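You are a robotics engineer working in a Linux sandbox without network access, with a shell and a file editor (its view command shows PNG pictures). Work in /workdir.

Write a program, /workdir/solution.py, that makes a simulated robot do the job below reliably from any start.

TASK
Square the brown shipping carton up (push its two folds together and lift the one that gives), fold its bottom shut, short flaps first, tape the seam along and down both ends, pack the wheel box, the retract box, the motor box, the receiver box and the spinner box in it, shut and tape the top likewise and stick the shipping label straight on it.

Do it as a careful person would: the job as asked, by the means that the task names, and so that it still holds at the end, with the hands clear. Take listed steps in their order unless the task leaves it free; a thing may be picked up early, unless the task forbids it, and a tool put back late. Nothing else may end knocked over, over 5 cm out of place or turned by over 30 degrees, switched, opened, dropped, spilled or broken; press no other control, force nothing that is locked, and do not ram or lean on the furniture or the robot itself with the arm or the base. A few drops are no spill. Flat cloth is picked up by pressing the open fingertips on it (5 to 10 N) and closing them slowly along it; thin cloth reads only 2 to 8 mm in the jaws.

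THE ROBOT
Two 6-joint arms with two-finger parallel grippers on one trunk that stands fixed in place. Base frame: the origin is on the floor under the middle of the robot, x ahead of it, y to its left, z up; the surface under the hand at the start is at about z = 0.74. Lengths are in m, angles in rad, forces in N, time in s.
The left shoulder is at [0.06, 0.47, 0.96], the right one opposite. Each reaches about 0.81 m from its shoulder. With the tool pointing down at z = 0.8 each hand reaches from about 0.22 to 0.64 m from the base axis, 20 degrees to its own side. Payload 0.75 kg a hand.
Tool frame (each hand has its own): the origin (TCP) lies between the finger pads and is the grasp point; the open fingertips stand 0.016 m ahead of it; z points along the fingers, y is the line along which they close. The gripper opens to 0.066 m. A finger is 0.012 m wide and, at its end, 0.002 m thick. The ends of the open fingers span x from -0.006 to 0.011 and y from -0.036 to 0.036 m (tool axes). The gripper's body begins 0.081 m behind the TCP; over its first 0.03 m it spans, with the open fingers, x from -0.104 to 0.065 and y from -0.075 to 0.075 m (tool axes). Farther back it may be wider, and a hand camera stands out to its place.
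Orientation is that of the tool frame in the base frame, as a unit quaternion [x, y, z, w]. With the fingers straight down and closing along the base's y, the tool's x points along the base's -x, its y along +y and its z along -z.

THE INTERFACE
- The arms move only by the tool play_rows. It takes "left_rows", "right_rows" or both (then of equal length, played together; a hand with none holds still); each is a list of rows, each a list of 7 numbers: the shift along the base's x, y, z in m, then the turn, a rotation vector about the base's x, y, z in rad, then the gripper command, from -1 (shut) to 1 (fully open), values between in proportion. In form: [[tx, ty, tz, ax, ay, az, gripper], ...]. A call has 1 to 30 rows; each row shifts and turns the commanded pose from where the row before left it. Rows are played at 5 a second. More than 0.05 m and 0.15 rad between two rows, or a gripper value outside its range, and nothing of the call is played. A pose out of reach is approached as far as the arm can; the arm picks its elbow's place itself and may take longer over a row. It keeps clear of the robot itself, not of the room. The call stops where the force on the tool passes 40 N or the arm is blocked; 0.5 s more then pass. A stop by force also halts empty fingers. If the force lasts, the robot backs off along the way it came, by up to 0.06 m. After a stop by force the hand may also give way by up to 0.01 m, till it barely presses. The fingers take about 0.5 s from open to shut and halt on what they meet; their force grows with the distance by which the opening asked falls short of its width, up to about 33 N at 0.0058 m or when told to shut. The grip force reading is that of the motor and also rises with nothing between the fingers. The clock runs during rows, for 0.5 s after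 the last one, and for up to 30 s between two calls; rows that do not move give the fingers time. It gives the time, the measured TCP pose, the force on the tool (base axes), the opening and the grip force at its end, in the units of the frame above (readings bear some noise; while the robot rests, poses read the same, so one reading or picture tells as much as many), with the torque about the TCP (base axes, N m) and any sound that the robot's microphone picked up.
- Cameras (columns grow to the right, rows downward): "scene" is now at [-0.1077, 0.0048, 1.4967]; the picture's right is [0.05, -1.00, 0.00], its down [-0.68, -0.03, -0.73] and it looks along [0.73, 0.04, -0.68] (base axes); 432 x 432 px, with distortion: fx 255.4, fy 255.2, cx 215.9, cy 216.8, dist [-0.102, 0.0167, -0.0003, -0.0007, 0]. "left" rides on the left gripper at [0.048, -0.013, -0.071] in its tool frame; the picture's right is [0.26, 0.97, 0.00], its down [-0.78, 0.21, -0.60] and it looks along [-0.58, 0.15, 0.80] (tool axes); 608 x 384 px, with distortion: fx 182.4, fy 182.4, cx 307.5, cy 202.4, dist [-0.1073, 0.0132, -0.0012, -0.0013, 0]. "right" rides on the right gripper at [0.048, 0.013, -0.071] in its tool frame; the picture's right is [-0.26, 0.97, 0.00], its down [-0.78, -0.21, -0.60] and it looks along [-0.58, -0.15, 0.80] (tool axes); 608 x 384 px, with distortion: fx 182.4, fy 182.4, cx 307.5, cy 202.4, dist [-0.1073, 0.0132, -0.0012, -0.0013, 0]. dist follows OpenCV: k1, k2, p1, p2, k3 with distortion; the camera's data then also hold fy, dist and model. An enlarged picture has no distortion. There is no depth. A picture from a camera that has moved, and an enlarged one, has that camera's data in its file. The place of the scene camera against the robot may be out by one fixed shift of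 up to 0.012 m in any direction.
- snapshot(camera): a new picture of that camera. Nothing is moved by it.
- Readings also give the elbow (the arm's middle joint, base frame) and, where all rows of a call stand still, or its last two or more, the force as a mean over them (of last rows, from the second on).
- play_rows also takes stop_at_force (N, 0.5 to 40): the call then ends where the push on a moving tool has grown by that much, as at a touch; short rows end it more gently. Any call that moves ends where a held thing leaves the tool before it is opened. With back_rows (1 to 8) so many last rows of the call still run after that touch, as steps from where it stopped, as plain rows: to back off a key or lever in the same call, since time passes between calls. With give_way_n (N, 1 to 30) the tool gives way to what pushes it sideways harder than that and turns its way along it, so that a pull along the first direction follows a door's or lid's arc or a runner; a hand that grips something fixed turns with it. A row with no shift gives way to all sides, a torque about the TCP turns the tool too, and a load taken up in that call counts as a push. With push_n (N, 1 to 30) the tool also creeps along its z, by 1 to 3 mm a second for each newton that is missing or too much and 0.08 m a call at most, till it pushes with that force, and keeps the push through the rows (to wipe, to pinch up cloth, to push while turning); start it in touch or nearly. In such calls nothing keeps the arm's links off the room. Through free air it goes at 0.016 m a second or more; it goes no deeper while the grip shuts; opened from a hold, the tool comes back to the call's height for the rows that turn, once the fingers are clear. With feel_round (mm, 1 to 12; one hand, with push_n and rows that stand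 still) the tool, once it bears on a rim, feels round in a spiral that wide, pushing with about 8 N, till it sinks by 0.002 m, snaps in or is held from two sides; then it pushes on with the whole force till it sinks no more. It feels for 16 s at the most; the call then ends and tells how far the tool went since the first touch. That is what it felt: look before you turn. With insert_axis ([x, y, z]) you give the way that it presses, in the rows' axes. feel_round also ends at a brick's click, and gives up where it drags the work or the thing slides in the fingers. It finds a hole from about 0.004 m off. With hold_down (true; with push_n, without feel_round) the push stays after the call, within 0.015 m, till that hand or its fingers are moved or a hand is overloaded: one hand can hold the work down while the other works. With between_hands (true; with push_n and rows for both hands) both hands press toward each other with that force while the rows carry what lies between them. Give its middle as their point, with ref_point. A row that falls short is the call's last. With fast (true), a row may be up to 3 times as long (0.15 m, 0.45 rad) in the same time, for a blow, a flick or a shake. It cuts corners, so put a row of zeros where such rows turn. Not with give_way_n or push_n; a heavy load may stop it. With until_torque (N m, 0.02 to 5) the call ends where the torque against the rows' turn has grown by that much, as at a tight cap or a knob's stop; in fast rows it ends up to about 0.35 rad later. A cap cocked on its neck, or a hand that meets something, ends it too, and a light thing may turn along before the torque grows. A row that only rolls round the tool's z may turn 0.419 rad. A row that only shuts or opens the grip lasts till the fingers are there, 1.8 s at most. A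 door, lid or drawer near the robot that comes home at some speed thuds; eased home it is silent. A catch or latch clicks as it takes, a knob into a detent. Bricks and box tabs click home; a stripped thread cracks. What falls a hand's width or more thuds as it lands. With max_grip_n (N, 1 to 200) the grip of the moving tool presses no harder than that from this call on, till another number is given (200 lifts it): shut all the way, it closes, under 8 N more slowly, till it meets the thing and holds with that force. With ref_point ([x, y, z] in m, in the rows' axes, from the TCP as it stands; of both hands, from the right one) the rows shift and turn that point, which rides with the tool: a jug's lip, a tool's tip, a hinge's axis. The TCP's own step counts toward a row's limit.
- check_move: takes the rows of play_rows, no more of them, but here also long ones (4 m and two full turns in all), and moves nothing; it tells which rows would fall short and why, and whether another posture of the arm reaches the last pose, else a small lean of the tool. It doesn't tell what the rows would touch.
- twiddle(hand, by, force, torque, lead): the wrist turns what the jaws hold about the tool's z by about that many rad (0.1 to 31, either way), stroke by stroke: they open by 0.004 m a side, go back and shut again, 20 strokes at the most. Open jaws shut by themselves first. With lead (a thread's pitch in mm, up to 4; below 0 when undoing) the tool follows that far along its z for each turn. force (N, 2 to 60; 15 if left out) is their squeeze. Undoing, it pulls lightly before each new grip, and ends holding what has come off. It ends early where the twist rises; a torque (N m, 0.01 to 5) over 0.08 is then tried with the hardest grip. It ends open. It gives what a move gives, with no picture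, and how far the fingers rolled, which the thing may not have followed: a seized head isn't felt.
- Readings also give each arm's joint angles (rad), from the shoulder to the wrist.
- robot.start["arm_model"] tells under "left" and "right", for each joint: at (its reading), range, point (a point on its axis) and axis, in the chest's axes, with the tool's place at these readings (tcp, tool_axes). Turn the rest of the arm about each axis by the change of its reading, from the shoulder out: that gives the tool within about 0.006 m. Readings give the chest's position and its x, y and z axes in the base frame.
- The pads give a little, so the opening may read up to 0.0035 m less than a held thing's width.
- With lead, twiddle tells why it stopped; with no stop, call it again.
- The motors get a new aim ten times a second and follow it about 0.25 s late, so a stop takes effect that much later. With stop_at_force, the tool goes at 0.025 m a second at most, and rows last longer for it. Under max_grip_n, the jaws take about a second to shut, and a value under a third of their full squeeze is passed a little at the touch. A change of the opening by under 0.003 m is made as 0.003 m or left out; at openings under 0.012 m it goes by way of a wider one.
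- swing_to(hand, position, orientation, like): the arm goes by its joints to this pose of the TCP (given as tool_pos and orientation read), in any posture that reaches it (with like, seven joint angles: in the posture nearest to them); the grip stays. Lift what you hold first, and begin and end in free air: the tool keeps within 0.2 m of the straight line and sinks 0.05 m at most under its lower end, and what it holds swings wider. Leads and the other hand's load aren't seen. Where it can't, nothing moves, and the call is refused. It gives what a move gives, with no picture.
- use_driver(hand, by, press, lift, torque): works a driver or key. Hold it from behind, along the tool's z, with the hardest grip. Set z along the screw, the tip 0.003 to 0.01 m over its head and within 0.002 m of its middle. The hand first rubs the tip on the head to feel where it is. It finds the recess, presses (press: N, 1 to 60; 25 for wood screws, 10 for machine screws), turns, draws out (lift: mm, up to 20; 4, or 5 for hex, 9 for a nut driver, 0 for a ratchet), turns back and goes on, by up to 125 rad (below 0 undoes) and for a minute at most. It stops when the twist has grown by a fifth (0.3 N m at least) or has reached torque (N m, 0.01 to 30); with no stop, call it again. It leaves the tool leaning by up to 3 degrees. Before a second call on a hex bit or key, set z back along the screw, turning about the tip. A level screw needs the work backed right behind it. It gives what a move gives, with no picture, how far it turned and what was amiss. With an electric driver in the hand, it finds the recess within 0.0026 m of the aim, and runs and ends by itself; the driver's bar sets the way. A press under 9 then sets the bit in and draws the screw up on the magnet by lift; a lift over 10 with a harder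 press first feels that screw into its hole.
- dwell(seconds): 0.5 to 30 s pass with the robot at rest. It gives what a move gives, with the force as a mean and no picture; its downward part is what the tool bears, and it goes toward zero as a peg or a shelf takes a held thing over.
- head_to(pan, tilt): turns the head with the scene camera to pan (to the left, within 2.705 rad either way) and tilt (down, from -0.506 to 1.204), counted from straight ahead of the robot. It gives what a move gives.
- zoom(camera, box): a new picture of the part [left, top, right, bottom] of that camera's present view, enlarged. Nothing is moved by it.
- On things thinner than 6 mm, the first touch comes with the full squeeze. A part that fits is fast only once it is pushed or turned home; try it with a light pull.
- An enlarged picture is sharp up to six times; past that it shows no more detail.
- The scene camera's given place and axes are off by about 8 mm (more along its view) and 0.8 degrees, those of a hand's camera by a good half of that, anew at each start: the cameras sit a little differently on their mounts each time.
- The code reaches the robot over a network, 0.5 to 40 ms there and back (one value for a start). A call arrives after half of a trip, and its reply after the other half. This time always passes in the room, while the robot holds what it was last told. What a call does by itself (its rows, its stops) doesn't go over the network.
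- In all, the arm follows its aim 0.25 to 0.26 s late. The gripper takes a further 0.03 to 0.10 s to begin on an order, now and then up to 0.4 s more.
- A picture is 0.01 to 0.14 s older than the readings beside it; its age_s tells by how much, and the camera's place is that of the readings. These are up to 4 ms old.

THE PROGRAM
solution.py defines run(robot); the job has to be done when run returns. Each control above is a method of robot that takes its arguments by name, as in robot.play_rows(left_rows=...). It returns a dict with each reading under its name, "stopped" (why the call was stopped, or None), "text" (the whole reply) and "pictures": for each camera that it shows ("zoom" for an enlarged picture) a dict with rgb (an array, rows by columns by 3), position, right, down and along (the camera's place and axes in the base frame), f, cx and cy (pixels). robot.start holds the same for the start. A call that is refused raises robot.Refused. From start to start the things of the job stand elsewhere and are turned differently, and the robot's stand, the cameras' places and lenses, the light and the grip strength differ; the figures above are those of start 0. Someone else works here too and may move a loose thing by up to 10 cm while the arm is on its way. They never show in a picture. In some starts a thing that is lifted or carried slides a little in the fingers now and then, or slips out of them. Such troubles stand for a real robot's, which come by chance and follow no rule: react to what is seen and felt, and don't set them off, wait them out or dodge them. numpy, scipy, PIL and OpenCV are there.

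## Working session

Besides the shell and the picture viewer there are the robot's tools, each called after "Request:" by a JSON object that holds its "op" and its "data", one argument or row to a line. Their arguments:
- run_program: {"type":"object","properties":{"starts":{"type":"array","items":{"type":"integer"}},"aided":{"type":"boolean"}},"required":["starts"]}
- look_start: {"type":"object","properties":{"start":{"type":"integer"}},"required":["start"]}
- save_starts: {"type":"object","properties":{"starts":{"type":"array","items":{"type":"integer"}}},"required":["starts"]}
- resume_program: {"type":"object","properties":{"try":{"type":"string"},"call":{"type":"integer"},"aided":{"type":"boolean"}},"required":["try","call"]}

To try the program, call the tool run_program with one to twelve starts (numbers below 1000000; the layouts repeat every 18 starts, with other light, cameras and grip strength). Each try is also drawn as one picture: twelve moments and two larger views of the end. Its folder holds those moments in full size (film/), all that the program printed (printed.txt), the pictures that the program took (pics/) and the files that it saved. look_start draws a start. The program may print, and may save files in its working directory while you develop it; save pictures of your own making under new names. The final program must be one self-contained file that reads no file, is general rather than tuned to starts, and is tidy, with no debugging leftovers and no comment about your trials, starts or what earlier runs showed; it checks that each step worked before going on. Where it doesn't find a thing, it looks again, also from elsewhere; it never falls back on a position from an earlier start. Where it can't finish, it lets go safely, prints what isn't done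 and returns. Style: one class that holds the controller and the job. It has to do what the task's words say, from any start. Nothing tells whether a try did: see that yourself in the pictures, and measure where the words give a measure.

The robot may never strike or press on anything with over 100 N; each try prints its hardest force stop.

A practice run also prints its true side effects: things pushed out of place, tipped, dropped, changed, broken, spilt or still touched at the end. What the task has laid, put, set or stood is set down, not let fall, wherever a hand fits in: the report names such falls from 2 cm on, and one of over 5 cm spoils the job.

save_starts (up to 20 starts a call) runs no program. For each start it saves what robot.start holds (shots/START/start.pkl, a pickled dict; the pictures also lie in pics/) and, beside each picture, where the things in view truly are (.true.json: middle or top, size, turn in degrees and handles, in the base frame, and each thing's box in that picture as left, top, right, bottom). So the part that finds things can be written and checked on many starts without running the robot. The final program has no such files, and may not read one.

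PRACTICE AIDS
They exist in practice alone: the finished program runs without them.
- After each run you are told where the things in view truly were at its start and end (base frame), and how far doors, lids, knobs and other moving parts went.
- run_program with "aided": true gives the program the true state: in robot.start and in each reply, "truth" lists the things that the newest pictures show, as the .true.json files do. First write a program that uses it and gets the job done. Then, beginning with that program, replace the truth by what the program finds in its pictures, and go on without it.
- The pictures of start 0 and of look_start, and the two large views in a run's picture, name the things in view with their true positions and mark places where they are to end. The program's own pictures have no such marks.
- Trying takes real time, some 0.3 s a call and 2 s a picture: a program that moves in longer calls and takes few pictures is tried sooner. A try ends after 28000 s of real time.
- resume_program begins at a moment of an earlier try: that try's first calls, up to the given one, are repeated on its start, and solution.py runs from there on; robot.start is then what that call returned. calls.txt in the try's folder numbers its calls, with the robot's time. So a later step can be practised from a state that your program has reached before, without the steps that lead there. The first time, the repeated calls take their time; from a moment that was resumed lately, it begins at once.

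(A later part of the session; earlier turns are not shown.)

View /workdir/view/a.png

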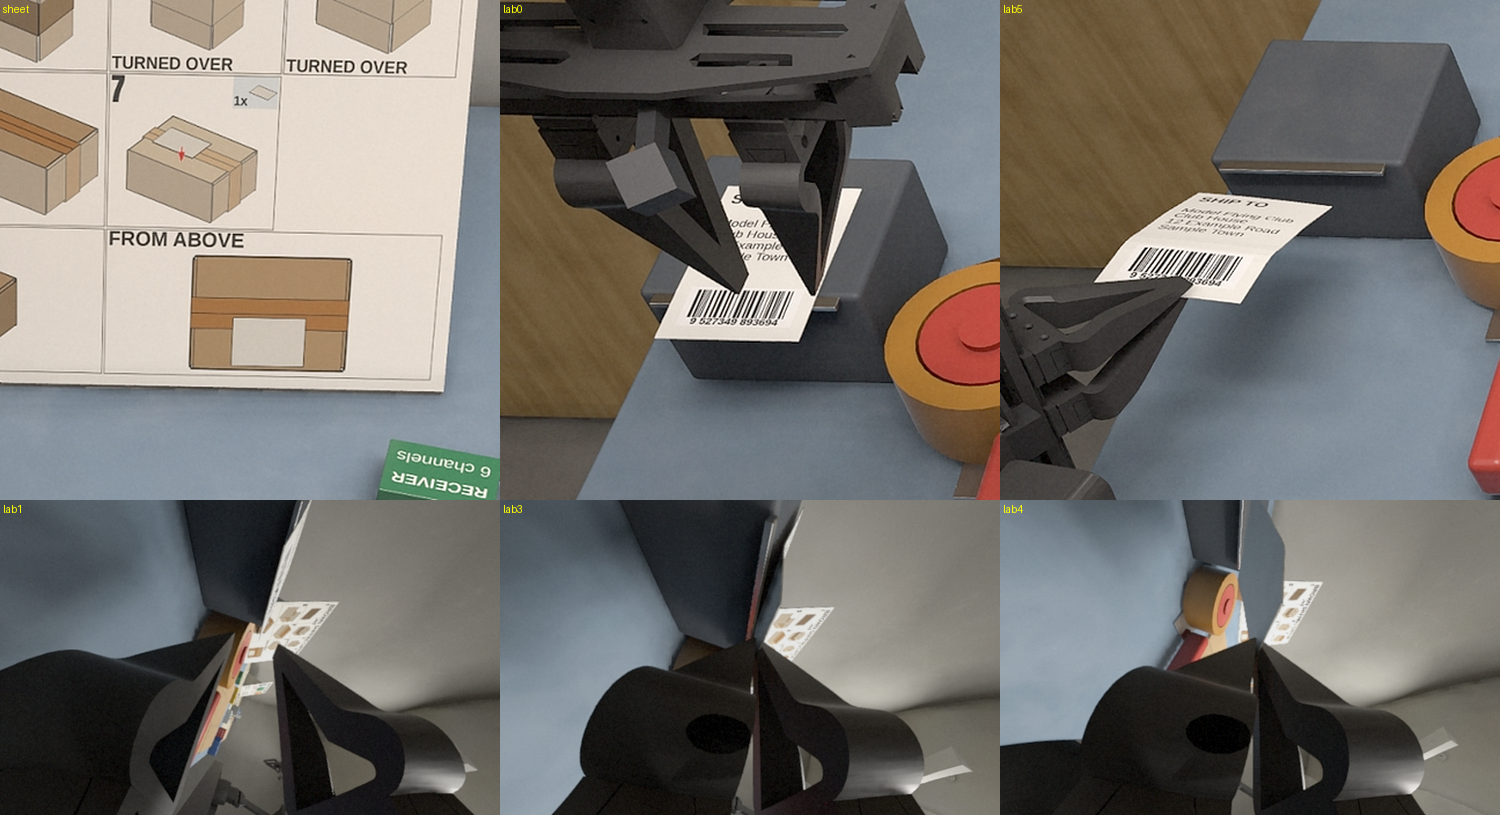

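```bash
cd /workdir; ls; ls src dev; wc -l src/*.py; cat src/a_geometry.py
```

```text
__pycache__
dev
pics
runs
shots
solution.py
src
start0
view
dev:
base.py
calib.pkl
calib.py
calib2.py
core.py
dry.py
dv.py
e1.py
e10.py
e11.py
e12.py
e13.py
e14.py
e15.py
e16.py
e17.py
e2.py
e3.py
e4.py
e5.py
e6.py
e7.py
e8.py
e9.py
f1.py
f2.py
f3.py
f4.py
f5.py
f6.py
f7.py
f8.py
f9.py
g.py
kin.py
last.sh
lay.py
mk.sh
mont.py
rect.py
srch.py
st.py
sysid.py
sysid2.py
sysid3.py
sysid4.py
t1.py
t2.py

src:
a_geometry.py
b_vision.py
c_arms.py
  147 src/a_geometry.py
  157 src/b_vision.py
  145 src/c_arms.py
  449 total
import cv2
import numpy as np
from scipy.ndimage import map_coordinates
from scipy.optimize import least_squares
from scipy.spatial.transform import Rotation

HANDS = ('left', 'right')
SIDE = {'left': 1, 'right': -1}
X, Y, Z = np.eye(3)
TABLE = 0.74

# Arm: joint limits, stiffness (N m/rad) and the lag that friction causes (rad).
LOW = np.array([-3.054, -1.815, 0.035, -3.054, -1.833, -3.054])
HIGH = np.array([3.054, 1.222, 3.107, 3.054, 2.199, 3.054])
STIFFNESS = np.array([50.0, 250.0, 240.0, 70.0, 40.0, 10.0])
FRICTION = np.array([0.002, 0.012, 0.006, 0.004, 0.005, 0.004])
MAX_TRIM = np.array([0.16, 0.07, 0.05, 0.08, 0.12, 0.25])
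TIP = 0.016


def vec(*values):
    return np.array(values, float)


def unit(v):
    return v / np.linalg.norm(v)


def sin(degrees):
    return np.sin(np.radians(degrees))


def cos(degrees):
    return np.cos(np.radians(degrees))


def heading(degrees):
    return vec(cos(degrees), sin(degrees), 0)


def bearing(v):
    return np.degrees(np.arctan2(v[1], v[0]))


def wrap(degrees, period=360):
    return (degrees + period / 2) % period - period / 2


def spin(rotvec):
    return cv2.Rodrigues(np.asarray(rotvec, float))[0]


def turn(axis, degrees):
    return spin(axis * np.radians(degrees))


def rotvec_of(R):
    return Rotation.from_matrix(R).as_rotvec()


def frame(z, x=None, y=None):
    """Tool axes with the fingers along z, and x or y as near to the given way as can be."""
    z = unit(z)
    x = np.cross(y, z) if x is None else x
    x = unit(x - z * (x @ z))
    return np.column_stack([x, np.cross(z, x), z])


def leaning(lean, x=None, y=None):
    """Tool axes with the fingers down, the wrist leaning the way of `lean` by its length in degrees."""
    angle = np.linalg.norm(lean)
    return frame(-Z * cos(angle) - lean * sin(angle) / max(angle, 1e-9), x, y)


def tip_at(point, R, x=0.0, y=0.0):
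    """The pose that puts this place of the fingertips on the point."""
    return point - R @ vec(x, y, TIP), R


def shoulder(hand):
    return vec(0.06, 0.47 * SIDE[hand], 0.96)


def forward(hand, q):
    s = -SIDE[hand]
    R = spin(Z * s * q[0]) @ spin(Y * q[1])
    p = shoulder(hand) + R @ vec(0.0596, 0, 0.3)
    R = R @ spin(Y * q[2])
    p = p + R[:, 2] * 0.3
    R = R @ spin(Z * s * q[3]) @ spin(Y * q[4]) @ spin(Z * s * q[5])
    return p + R[:, 2] * 0.2, R


def inverse(hand, pose, bend=1):
    """Joint angles for a pose with the wrist bent down (1) or up (-1); None if out of reach."""
    p, R = pose
    s, upper, kink = -SIDE[hand], np.hypot(0.0596, 0.3), np.arctan2(0.0596, 0.3)
    w = p - R[:, 2] * 0.2 - shoulder(hand)
    d = np.linalg.norm(w)
    if not 0.05 < d < upper + 0.2995:
        return None
    q0 = np.arctan2(w[1], w[0])
    q1 = np.arctan2(np.hypot(w[0], w[1]), w[2]) - np.arccos((upper**2 + d * d - 0.09) / (2 * upper * d)) - kink
    q2 = np.pi - np.arccos((upper**2 + 0.09 - d * d) / (0.6 * upper)) + kink
    M = (spin(Z * q0) @ spin(Y * (q1 + q2))).T @ R
    q = vec(s * q0, q1, q2, s * np.arctan2(bend * M[1, 2], bend * M[0, 2]),
            bend * np.arccos(np.clip(M[2, 2], -1, 1)), s * np.arctan2(bend * M[2, 1], -bend * M[2, 0]))
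    return q if np.all(q > LOW + 0.02) and np.all(q < HIGH - 0.02) else None


def offset(a, b):
    """Shift and turn from pose a to pose b."""
    return np.r_[b[0] - a[0], rotvec_of(b[1] @ a[1].T)]


def jacobian(hand, q):
    here = forward(hand, q)
    return np.column_stack([offset(here, forward(hand, q + d)) for d in np.eye(6) * 1e-4]) * 1e4


def between(a, b, t):
    d = offset(a, b) * t
    return a[0] + d[:3], spin(d[3:]) @ a[1]


def steps(a, b, shift, angle):
    d = offset(a, b)
    return max(1, int(np.ceil(max(np.linalg.norm(d[:3]) / shift, np.linalg.norm(d[3:]) / angle))))


def shifted(pose, shift):
    return pose[0] + shift, pose[1]


def compose(a, b):
    return a[0] + a[1] @ b[0], a[1] @ b[1]


def invert(pose):
    return -pose[1].T @ pose[0], pose[1].T


def nudged(pose, change):
    """The pose shifted and turned in its own axes."""
    return compose(pose, (change[:3], spin(change[3:6])))
```

```bash
cd /workdir; cat src/b_vision.py; cat src/c_arms.py; cat dev/t1.py dev/t2.py
```

```text
# Carton: half its inner length, width and height, the flaps' length and the board's thickness.
LONG, WIDE, TALL, FLAP, BOARD = 0.12, 0.085, 0.0467, 0.085, 0.004
BOXES = {'wheel': vec(0.085, 0.054, 0.03), 'retract': vec(0.08, 0.048, 0.032), 'motor': vec(0.075, 0.054, 0.04),
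         'receiver': vec(0.066, 0.044, 0.024), 'spinner': vec(0.056, 0.054, 0.042)}
LABEL = vec(0.114, 0.076, 0.0004)

# Colours: hue and its spread in degrees, least and most saturation, least brightness.
COLOURS = {'carton': (31, 11, 0.3, 0.64, 0.08), 'tape': (34, 9, 0.62, 1.1, 0.12), 'gun': (3, 12, 0.45, 1.1, 0.12),
           'wheel': (48, 8, 0.55, 1.1, 0.2), 'retract': (0, 181, -1, 0.17, 0.45), 'motor': (219, 9, 0.5, 1.1, 0.12),
           'receiver': (140, 30, 0.25, 1.1, 0.12), 'spinner': (3, 12, 0.45, 1.1, 0.12), 'label': (0, 181, -1, 0.2, 0.55)}
CUBE = np.array([[i, j, k] for i in (-0.5, 0.5) for j in (-0.5, 0.5) for k in (-0.5, 0.5)])


def block(middle, *edges):
    return middle + CUBE @ np.array(edges)


def slab(start, end, rise, thickness):
    """A board that stands on the line from start to end."""
    return block((start + end + rise + thickness) / 2, end - start, rise, thickness)


def disc(middle, radius, height):
    return np.array([middle + heading(a) * radius + Z * height * k for a in range(0, 360, 15) for k in (-0.5, 0.5)])


def placed(pose, solids):
    return pose[0] + solids @ pose[1].T


def carton_solids(shear, upper, lower):
    """Walls and flaps, x along the seam and z along the tube. Flaps go right, far, left, near; 90 is shut."""
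    across = heading(shear) * WIDE
    corners = [-X * LONG - across, X * LONG - across, X * LONG + across, -X * LONG + across]
    solids = []
    for i, (a, b) in enumerate(zip(corners, corners[1:] + corners[:1])):
        along = unit(b - a)
        out = np.cross(along, Z)
        solids.append(slab(a - Z * TALL, b - Z * TALL, 2 * TALL * Z, out * BOARD))
        for up, angle in ((Z, upper[i]), (-Z, lower[i])):
            hinge = up * (TALL + BOARD * (i % 2 == 0))
            solids.append(slab(a + hinge + along * 0.003, b + hinge - along * 0.003,
                               FLAP * (up * cos(angle) - out * sin(angle)), BOARD * (out * cos(angle) + up * sin(angle))))
    return np.array(solids)


def lying(x, y, seam, shear):
    """Pose of the carton on its long side, its bottom to the left of the way `seam`."""
    return vec(x, y, TABLE + BOARD + WIDE * sin(shear)), turn(Z, seam) @ turn(X, -90)


def make_view(picture):
    rgb, f = picture['rgb'], vec(picture['f'], picture.get('fy', picture['f']))
    centre = vec(picture['cx'], picture['cy'])
    if picture.get('dist') is not None:
        rgb = cv2.undistort(rgb, np.array([[f[0], 0, centre[0]], [0, f[1], centre[1]], Z]), np.array(picture['dist']))
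    rgb = cv2.GaussianBlur(rgb.astype(np.float32) / 255, (0, 0), 0.7)
    axes = np.column_stack([picture['right'], picture['down'], picture['along']])
    return {'rgb': rgb, 'hsv': cv2.split(cv2.cvtColor(rgb, cv2.COLOR_RGB2HSV)), 'f': f, 'centre': centre,
            'pose': (np.array(picture['position']), axes)}


def project(view, points):
    seen = (points - view['pose'][0]) @ view['pose'][1]
    return view['centre'] + view['f'] * seen[..., :2] / np.maximum(seen[..., 2:], 0.01)


def on_level(view, pixels, z):
    """Where the rays through the pixels meet the level z."""
    flat = (pixels - view['centre']) / view['f']
    rays = np.concatenate([flat, np.ones_like(flat[..., :1])], -1) @ view['pose'][1].T
    return view['pose'][0] + rays * (z - view['pose'][0][2]) / np.minimum(rays[..., 2:], -1e-3)


def likeness(view, *colours):
    """1 where the view has one of the colours, 0 where it shows the dark robot, -1 elsewhere."""
    h, s, v = view['hsv']
    like = np.where((s < 0.2) & (v < 0.4) | (v < 0.08), 0, -1).astype(np.float32)
    for hue, spread, pale, rich, dim in (COLOURS[c] for c in colours):
        like[(np.abs(wrap(h - hue)) < spread) & (s > pale) & (s < rich) & (v > dim)] = 1
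    return like


def paint(drawing, shape):
    cover = np.zeros(shape, np.uint8)
    for solid in np.clip(drawing * 16, -1e6, 1e6).astype(np.int32):
        cv2.fillConvexPoly(cover, cv2.convexHull(solid), 1, shift=4)
    return cover


def sample(image, pixels):
    return map_coordinates(image, [pixels[..., 1], pixels[..., 0]], order=1)


def trace(view, like, drawing, reach):
    """Match points of the drawn solids' common outline with edges of the coloured area near them."""
    marks = []
    for k, solid in enumerate(drawing):
        hull = cv2.convexHull(solid.astype(np.float32), returnPoints=False).ravel()
        for i, j in zip(hull, np.roll(hull, -1)):
            count = min(200, round(np.linalg.norm(solid[j] - solid[i]) / 5))
            marks += [(k, i, j, (n + 0.5) / count) for n in range(count)]
    marks = np.reshape(marks, (-1, 4))
    (k, i, j), t = marks[:, :3].T.astype(int), marks[:, 3:]
    points, along = drawing[k, i] * (1 - t) + drawing[k, j] * t, drawing[k, j] - drawing[k, i]
    normals = along[:, ::-1] * vec(1, -1) / np.linalg.norm(along, axis=1, keepdims=True)
    cover = paint(drawing, like.shape).astype(np.float32)
    outer = (sample(cover, points + 2 * normals) + sample(cover, points + 5 * normals) < 0.2) \
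        & (sample(cover, points - normals) > 0.5)
    span = np.arange(-reach - 3, reach + 3.1, 0.5)
    lines = points[:, None] + normals[:, None] * span[:, None]
    kind = sample(like, lines)
    rgb = np.stack([sample(view['rgb'][..., c], lines) for c in range(3)], -1)
    strength = np.linalg.norm(rgb[:, 7:-5] - rgb[:, 5:-7], axis=2) * (kind[:, :-12] > 0.5) * (kind[:, 12:] < -0.5)
    strength = strength * (1 - 0.5 * (span[6:-6] / reach) ** 2)
    found = outer & (strength.max(1) > 0.01)
    edges = lines[np.arange(len(lines)), 6 + strength.argmax(1)]
    open_to_view = outer & (np.abs(kind[:, [0, -1]]).min(1) > 0.5)
    return (k[found], i[found], j[found], t[found], normals[found], edges[found]), (found | open_to_view).sum()


def overlay(draw, guess, spread, likes):
    """Roughly the parameters for which the drawn solids cover most of the coloured area and least else."""
    small = [like[::2, ::2] for like in likes]

    def score(x):
        return sum(like[paint(d / 2, like.shape) > 0].sum() for like, d in zip(small, draw(x)))

    x, best = guess, score(guess)
    for size in (1, 0.5, 0.25, 0.12, 0.06):
        for _ in range(12):
            before = best
            for step in np.r_[np.diag(spread), -np.diag(spread)] * size:
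                if (new := score(x + step)) > best:
                    x, best = x + step, new
            if best == before:
                break
    return x, best


def fit(draw, x, guess, spread, views, likes, reaches):
    """The parameters that lay the outlines on the edges, and the share of the outlines that then has an edge."""
    for reach in reaches:
        traces = [trace(*seen, reach) for seen in zip(views, likes, draw(x))]

        def errors(x):
            gaps = [((d[k, i] * (1 - t) + d[k, j] * t - edges) * normals).sum(1)
                    for d, ((k, i, j, t, normals, edges), _) in zip(draw(x), traces)]
            gaps = np.concatenate(gaps)
            return np.r_[gaps / (1 + (3 * gaps / reach) ** 2) ** 0.25, 2 * (x - guess) / spread]

        result = least_squares(errors, x, x_scale=spread, max_nfev=6)
        x = result.x
    near = np.abs(result.fun[:-len(x)]) < 1.3
    return x, near.sum() / max(20, sum(count for _, count in traces))


class Packer:
    def __init__(self, robot):
        self.robot = robot
        self.now = robot.start
        self.bias = {h: np.zeros(6) for h in HANDS}  # true joint angles less their readings
        self.trim = {h: np.zeros(6) for h in HANDS}  # lead of the aim that carries the load
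        self.lead = {h: np.zeros(6) for h in HANDS}  # lead of the aim that overcomes friction
        self.aim = {h: self.reading(h) for h in HANDS}  # what the motors were last told
        self.goal = {h: self.joints(h) for h in HANDS}  # where the joints are meant to be
        self.jaws = {h: 1.0 for h in HANDS}

    # Arms

    def call(self, name, **arguments):
        reply = getattr(self.robot, name)(**arguments)
        if 'left_tool_pos' in reply:
            self.now = reply
        return reply

    def reading(self, hand):
        return np.array(self.now[hand + '_tool_pos']), Rotation.from_quat(self.now[hand + '_orientation']).as_matrix()

    def joints(self, hand):
        return np.delete(self.now[hand + '_joint angles'], 2) + self.bias[hand]

    def pose(self, hand):
        return forward(hand, self.joints(hand))

    def target(self, hand):
        return forward(hand, self.goal[hand])

    def gap(self, hand):
        return self.now[hand + '_finger_gap']

    def solve(self, hand, pose, bend=None):
        q = inverse(hand, pose, np.sign(self.goal[hand][4]) if bend is None else bend)
        if q is None:
            raise RuntimeError(f'the {hand} hand cannot reach {pose[0].round(3)}')
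        return q

    def drive(self, paths):
        """Play lists of joint angles, one per hand, with the leads for load and friction added."""
        count = max(map(len, paths.values()))
        rows = {h: [] for h in paths}
        last = {h: self.joints(h) for h in paths}
        for i in range(count):
            aims = {}
            for h, path in paths.items():
                q = self.goal[h] = path[min(i, len(path) - 1)]
                way = q - last[h]
                self.lead[h] = np.where(np.abs(way) > 0.002, FRICTION * np.sign(way), self.lead[h] * (i > 0))
                last[h] = q
                aims[h] = forward(h, np.clip(q - self.bias[h] + self.trim[h] + self.lead[h], LOW, HIGH))
            parts = max(steps(self.aim[h], aims[h], 0.049, 0.147) for h in paths)
            for h in paths:
                rows[h] += [[*map(float, offset(self.aim[h], aims[h]) / parts), float(self.jaws[h])]] * parts
                self.aim[h] = aims[h]
        for i in range(0, len(rows[h]), 30):
            reply = self.call('play_rows', **{h + '_rows': rows[h][i:i + 30] for h in paths})
            if reply['stopped'] or 'out of reach' in reply['text']:
                for h in paths:
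                    self.aim[h], self.goal[h] = self.reading(h), self.joints(h)
                    self.relax(h)
                raise RuntimeError(f'a move was cut short ({reply["stopped"]})')

    def route(self, paths, shift, angle):
        """Joint angles along straight lines through lists of poses, in step for both hands."""
        here = {h: self.target(h) for h in paths}
        out = {h: [] for h in paths}
        for i in range(max(map(len, paths.values()))):
            there = {h: path[min(i, len(path) - 1)] for h, path in paths.items()}
            count = max(steps(here[h], there[h], shift, angle) for h in paths)
            for h in paths:
                out[h] += [self.solve(h, between(here[h], there[h], (k + 1) / count)) for k in range(count)]
            here = there
        return out

    def glide(self, shift=0.03, **paths):
        """Move along straight lines through poses, without feedback on the way."""
        self.drive(self.route({h: p if isinstance(p, list) else [p] for h, p in paths.items()}, shift, 0.12))

    def travel(self, **poses):
        """Move through free air, joint by joint."""
        paths = {}
        for h, pose in poses.items():
            q0, q1 = self.goal[h], self.solve(h, pose, 1)
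            marks = [forward(h, q0 + (q1 - q0) * t) for t in np.linspace(0, 1, 11)]
            count = max(steps(a, b, 0.004, 0.013) for a, b in zip(marks, marks[1:]))
            paths[h] = [q0 + (q1 - q0) * (k + 1) / count for k in range(count)]
        self.drive(paths)

    def learn_load(self, hand):
        """Take over as load whatever part of the joints' lag friction cannot explain."""
        q = inverse(hand, self.aim[hand], np.sign(self.goal[hand][4]))
        if q is not None:
            lag = q + self.bias[hand] - self.joints(hand)
            self.trim[hand] = np.clip(np.clip(self.trim[hand], lag - FRICTION, lag + FRICTION), -MAX_TRIM, MAX_TRIM)

    def wrench(self, hand):
        """The force that the hand puts on its load."""
        lag = jacobian(hand, self.goal[hand])[:3].T / (STIFFNESS * FRICTION)[:, None]
        return np.linalg.lstsq(lag, self.trim[hand] / FRICTION, rcond=None)[0]

    def bear(self, hand, force):
        """Set the push along the given force's line to that force."""
        way = unit(force)
        missing = force - way * (self.wrench(hand)[:3] @ way)
        self.trim[hand] = self.trim[hand] + jacobian(hand, self.goal[hand])[:3].T @ missing / STIFFNESS

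    def relax(self, *hands):
        for h in hands:
            self.trim[h] = np.zeros(6)

    def creep(self, shift=0.012, push={}, **paths):
        """Move through poses in short steps, making up for the load; `push` gives forces to keep up."""
        route = self.route({h: p if isinstance(p, list) else [p] for h, p in paths.items()}, shift, shift * 10)
        for qs in zip(*route.values()):
            for h in route:
                self.learn_load(h)
                if h in push:
                    self.bear(h, push[h])
            self.drive({h: [q] for h, q in zip(route, qs)})

    def miss(self, hand):
        return offset(self.target(hand), self.pose(hand))

    def settle(self, *hands, within=0.002, tries=4):
        for _ in range(tries):
            late = [h for h in hands if np.linalg.norm(self.miss(h) * vec(1, 1, 1, 0.1, 0.1, 0.1)) > within]
            if not late:
                return
            for h in late:
                self.learn_load(h)
            self.drive({h: [self.goal[h]] for h in late})

    def grip(self, rows=3, **jaws):
        self.jaws.update(jaws)
        self.call('play_rows', **{h + '_rows': [[0.0] * 6 + [float(g)]] * rows for h, g in jaws.items()})

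    def swing(self, hand, pose, bend):
        """Go to a pose with the wrist bent the other way."""
        q = self.goal[hand] = self.solve(hand, pose, bend)
        p, R = self.aim[hand] = forward(hand, q - self.bias[hand])
        self.call('swing_to', hand=hand, position=p.tolist(), orientation=Rotation.from_matrix(R).as_quat().tolist(),
                  like=np.insert(q - self.bias[hand], 2, 0).tolist())
import pickle,json,time,sys
exec(open('/workdir/src/a_geometry.py').read()+open('/workdir/src/b_vision.py').read())
from PIL import Image
np.set_printoptions(precision=3,suppress=True,linewidth=200)
def drawn(view,drawing,name=None):
    o=(view['rgb']*255).astype(np.uint8).copy()
    for s in drawing: cv2.polylines(o,[cv2.convexHull((np.clip(s,-1e4,1e4)*16).astype(np.int32))],True,(0,255,0),1,cv2.LINE_AA,4)
    if name: Image.fromarray(o).save(name)
    return o
exec(open('/workdir/dev/t1.py').read())
FLAT=carton_solids(2,[0]*4,[0]*4)
ims=[]
for n in range(18):
    S=pickle.load(open(f'/workdir/shots/{n}/start.pkl','rb')); v=make_view(S['pictures']['scene']); like=likeness(v,'carton')
    draw=lambda x:[project(v,placed(lying(*x,2),FLAT))]; t0=time.time()
    g=vec(0.42,0.01,90); sp=vec(0.05,0.05,15); x,b=overlay(draw,g,sp,[like]); x2,q=fit(draw,x,g,sp,[v],[like],(5,3))
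    T={t['name']:t for t in json.load(open(f'/workdir/shots/{n}/pics/000_scene.true.json'))['things']}['brown shipping carton inside']
    u=heading(T['yaw']); c=vec(*T['top'])+np.cross(Z,u)*0.045+u*0.085
    print(n,x2-vec(c[0],c[1],T['yaw']+180),x-x2,round(q,2),round(time.time()-t0,2))
    if n in(0,1,10): ims+=[drawn(v,draw(x2)),np.dstack([(like*127+128).astype(np.uint8)]*3)]
Image.fromarray(np.vstack([np.hstack(ims[::2]),np.hstack(ims[1::2])])).save('/workdir/view/a.png')
```

```bash
cd /workdir; sed -i 's/drawn(v,draw(x2))/drawn(v,draw(x2)[0])/' dev/t2.py; python3 dev/t2.py; cat dev/dv.py dev/mk.sh dev/dry.py dev/last.sh dev/mont.py
```

```text
0 [-0.004  0.005  0.118] [-0.006  0.003 -1.118] 0.98 0.02
1 [0.006 0.    0.254] [-0.015  0.004  0.046] 0.93 0.02
2 [-0.006  0.014  0.344] [-0.001  0.005 -1.744] 0.97 0.01
3 [ 0.021 -0.001 -0.124] [-0.005  0.005  0.974] 0.96 0.02
4 [-0.006  0.     0.296] [-0.002  0.003 -3.046] 0.97 0.01
5 [-0.005  0.005 -0.36 ] [ 0.003 -0.008  0.36 ] 0.99 0.01
6 [-0.034  0.002  0.335] [-0.003  0.004 -2.585] 0.96 0.01
7 [-0.017 -0.011 -0.12 ] [ 0.006  0.006 -0.33 ] 1.0 0.01
8 [-0.005  0.006  0.148] [-0.005  0.005 -2.398] 1.0 0.01
9 [-0.004 -0.004  0.481] [-0.     0.006 -0.731] 0.97 0.01
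10 [ 0.022 -0.005 -0.927] [-0.     0.002  1.627] 0.99 0.01
11 [0.001 0.008 1.881] [-0.003  0.004  3.419] 0.95 0.02
12 [-0.02   0.012  0.854] [-0.011  0.006 -0.854] 1.0 0.02
13 [-0.012 -0.006  0.691] [-0.004  0.001  1.559] 0.97 0.02
14 [-0.016  0.008 -0.831] [-0.001  0.003 -3.269] 0.98 0.01
15 [0.009 0.017 0.762] [-0.015  0.007 -0.762] 0.8 0.02
16 [-0.007  0.008  2.039] [-0.004  0.003 -2.839] 0.99 0.02
17 [-0.004 -0.011 -0.242] [ 0.008  0.003 -3.758] 0.44 0.01

import os, pickle, traceback
from PIL import Image
np.set_printoptions(precision=4, suppress=True, linewidth=200)
DRY='dry' in os.getcwd()
def variant(): return int(os.getcwd().split('start')[-1].split('_')[0].split('/')[0])//18
OFF={'left':vec(-7,14,-22,-3,35,25)/1e3,'right':vec(-21,3,-13,50,32,-77)/1e3}
def _proj(c,P):
    P=np.asarray(P,float)-c['position']; x=P@c['right']/(P@c['along']); y=P@c['down']/(P@c['along'])
    k1,k2=c['dist'][:2]; r=x*x+y*y; f=1+k1*r+k2*r*r
    return np.stack([c['cx']+c['f']*x*f,c['cy']+c['f']*y*f],-1)
class Dev(Packer):
    def __init__(s,robot,state=None,n=0):
        s.n=n; s.log=[]; s.v={}; s.last=robot.start; s.pics=dict(robot.start.get('pictures',{}))
        Packer.__init__(s,robot)
        if state:
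            d=pickle.load(open('/workdir/runs/'+state+'.state','rb')); now=s.now; s.__dict__.update(d); s.now=s.now if DRY else now
    def usebias(s):
        s.bias=dict(OFF); s.goal={h:s.joints(h) for h in HANDS}
    def call(s,name,**k):
        r=Packer.call(s,name,**k); s.n+=1; s.last=r; s.pics.update(r.get('pictures',{}))
        if name=='play_rows': s.log.append((dict(s.aim),dict(s.goal),{k:v for k,v in r.items() if k not in('pictures','text','truth')}))
        ex=[l for l in r['text'].split('\n') if not l.startswith(('stops so far','clock','left_','right_','chest','head pan','left joints allow','right joints allow')) and 'times; it has' not in l and l.strip() not in ('','taken')]
        if ex: print(f'  <{s.n} {name}>',' / '.join(ex)[:300])
        return r
    def save(s,name):
        d={k:v for k,v in s.__dict__.items() if k not in('robot','log','pics','last')}; d['now']={k:v for k,v in s.now.items() if k!='pictures'}
        pickle.dump(d,open(name+'.state','wb')); print('SAVED',name,s.n)
    def show(s,tag='',hands=HANDS):
        o=f'[{s.n}] {tag}'; f=lambda v: ','.join(f'{x:.0f}' for x in v)
        for h in hands:
            m=s.miss(h); o+=f' | {h[0]} p {f(s.pose(h)[0]*1e3)} e {f(m[:3]*1e3)} r {f(np.degrees(m[3:]))} W {f(s.wrench(h)[:3])} F {f(s.now[h+"_contact_force"])} g {s.gap(h)*1e3:.1f}'
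        print(o)
    def pic(s,cam,box=None,name=None):
        r=s.call('snapshot',camera=cam) if box is None else s.call('zoom',camera=cam,box=[int(b) for b in box])
        p=list(r['pictures'].values())[0]
        if name and not DRY:
            Image.fromarray(p['rgb']).save(name+'.png'); pickle.dump(dict(p,truth=r.get('truth'),r={k:v for k,v in s.now.items() if k not in('pictures','truth')}),open(name+'.pkl','wb'))
        return p
    def peek(s,P,size,name,cam='scene'):
        c=s.pic(cam) if cam!='scene' or 'scene' not in s.pics else s.pics['scene']
        uv=_proj(c,P); d=np.linalg.norm(P-c['position']); H,W=c['rgb'].shape[:2]
        w=min(W-2,max(W/6.5,size/d*c['f'])); h=w*H/W; x=np.clip(uv[0]-w/2,0,W-w); y=np.clip(uv[1]-h/2,0,H-h)
        return s.pic(cam,[x,y,x+w,y+h],name)
    def truth(s): return {t['name'].replace('brown shipping carton ',''):t for t in s.last.get('truth',[]) or []}
    def flaps(s,tag='',snap=False,only='flap'):
        if snap: s.pic('scene')
        T=s.truth(); o='   '+str(tag)+':'
        for k,t in sorted(T.items()):
            if 'now' in t and (only in k or k=='left wall') and abs(t['now'])>2: o+=' '+''.join(w[0] if w!='back' else 'k' for w in k.split())+f"={t['now']:.0f}"
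        if 'inside' in T: t=T['inside']; o+=' in('+','.join(f'{x*1e3:.0f}' for x in t['top'])+f") yaw {t['yaw']}"
        if 'brown shipping carton' in T: o+=f" tilt {T['brown shipping carton'].get('tilt')}"
        print(o); return T
    def thing(s,name,tag=''):
        t=s.truth().get(name); print('   ',tag,name,{k:v for k,v in t.items() if k in('centre','top','yaw','tilt')} if t else None); return t
def run(robot):
    S=[]
    try: main(robot,S)
    except Exception: print(('DRY ' if DRY else '')+traceback.format_exc()[-900:])
    if S and not DRY: pickle.dump(S[0].log,open('log2.pkl','wb'))
    print(' '*3000)
#!/bin/bash
cat "$@" > /workdir/solution.py
python3 -m py_compile /workdir/solution.py
# kinematic dry run of solution.py: ideal tracking, static truth
import sys,runpy,pickle,numpy as np,os
sys.path.insert(0,'/workdir/dev'); import base
from scipy.spatial.transform import Rotation as Rot
from scipy.spatial import cKDTree
os.makedirs('/tmp/dry_start5',exist_ok=True); os.chdir('/tmp/dry_start5')
G=runpy.run_path('/workdir/solution.py'); ik,fk,margin=base.ik,base.fk,base.margin
class Mock:
    Refused=RuntimeError
    def __init__(m,path):
        st=pickle.load(open('/workdir/shots/5/start.pkl','rb')); m.pics=st['pictures']; m.r={k:v for k,v in st.items()}; d={}
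        if path: d=pickle.load(open('/workdir/runs/'+path+'.state','rb')); m.r.update(d.get('r',d.get('now')))
        m.start=dict(m.r); m.n=d.get('n',0); m.worst=(9,0)
        m.aim=d.get('aim') or {h:(np.array(m.r[h+'_tool_pos']),Rot.from_quat(m.r[h+'_orientation']).as_matrix()) for h in('left','right')}
    def rep(m,**k): m.n+=1; return dict(m.r,text='',stopped=None,**k)
    def put(m,h,p,R,near=None):
        m.aim[h]=p,R
        q=np.delete(m.r[h+'_joint angles'],2) if near is None else near; c=ik(h,p,R)
        if not c: P('DRY unreachable',m.n,h,p); return
        q2=min(c,key=lambda x:np.abs(x-q).sum())
        if margin(q2)<0.03 or (near is None and np.abs(q2-q).max()>0.7): P('DRY',m.n,h,'q',q.round(2),q2.round(2))
        m.r[h+'_joint angles']=list(np.insert(q2,2,0)); m.r[h+'_tool_pos']=list(p); m.r[h+'_orientation']=list(Rot.from_matrix(R).as_quat())
    def check(m):
        Q={h:base.armpts(h,np.delete(m.r[h+'_joint angles'],2)+base.Ctl.OFF[h],m.r[h+'_finger_gap']) for h in('left','right')}
        d=cKDTree(Q['left']).query(Q['right'])[0].min()
        if d<0.025 and (m.worst[0]>d+0.005 or m.worst[1]<m.n-3): P('DRY near',m.n,round(d,3)); m.worst=(d,m.n)
    def play_rows(m,**k):
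        for i in range(30):
            for h,r in [(h,k[h+'_rows'][i]) for h in('left','right') if len(k.get(h+'_rows',[]))>i]:
                if np.linalg.norm(r[:3])>0.05 or np.linalg.norm(r[3:6])>0.15: P('DRY long row',m.n,h,np.round(r,3))
                m.put(h,m.aim[h][0]+r[:3],Rot.from_rotvec(r[3:6]).as_matrix()@m.aim[h][1])
                m.r[h+'_finger_gap']=max(0.004,(r[6]+1)*0.033)
                m.check()
        return m.rep()
    def swing_to(m,hand,position,orientation,like): m.put(hand,np.array(position),Rot.from_quat(orientation).as_matrix(),np.delete(like,2)); return m.rep()
    def snapshot(m,camera): return dict(m.rep(),pictures={camera:m.pics[camera]})
    def zoom(m,camera,box): return dict(m.rep(),pictures={'zoom':m.pics[camera]})
    def __getattr__(m,n): return lambda **k:m.rep()
import builtins; P=builtins.print
builtins.print=lambda *a,**k: P(*a,**k) if a and str(a[0]).startswith('DRY') else None
m=Mock(sys.argv[1] if len(sys.argv)>1 else None); G['main'].__globals__['learn_off']=True
G['Packer'].learn_load=lambda s,h:None
G['run'](m); P('dry ok',m.n)
#!/bin/bash
# usage: last.sh [cols width pics...]  prints all tries of the last call
n=$(ls /workdir/runs | tail -1 | cut -d_ -f1)
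for d in $(ls -d /workdir/runs/${n}_* | sort -V); do echo "== $d"; grep -v '^ *$' $d/printed.txt | cut -c1-200; done
true
import os
if os.path.exists("/workdir/view/a.png"): os.remove("/workdir/view/a.png")
import sys,glob
from PIL import Image, ImageDraw
import numpy as np
# usage: mont.py cols width files...
cols=int(sys.argv[1]); w=int(sys.argv[2]); fs=sys.argv[3:]
ims=[]
for f in fs:
    m=Image.open(f).convert('RGB'); a=np.asarray(m)/255.; m=Image.fromarray((a**0.7*255).astype('uint8'))
    m=m.resize((w,int(m.height*w/m.width)),Image.LANCZOS); ImageDraw.Draw(m).text((3,3),f.split('/')[-1][:-4],fill=(255,255,0)); ims.append(m)
rows=[ims[i:i+cols] for i in range(0,len(ims),cols)]
H=sum(max(m.height for m in r) for r in rows)
W=Image.new('RGB',(w*min(cols,len(ims)),H)); y=0
for r in rows:
    for i,m in enumerate(r): W.paste(m,(i*w,y))
    y+=max(m.height for m in r)
W.save('/workdir/view/a.png')
```

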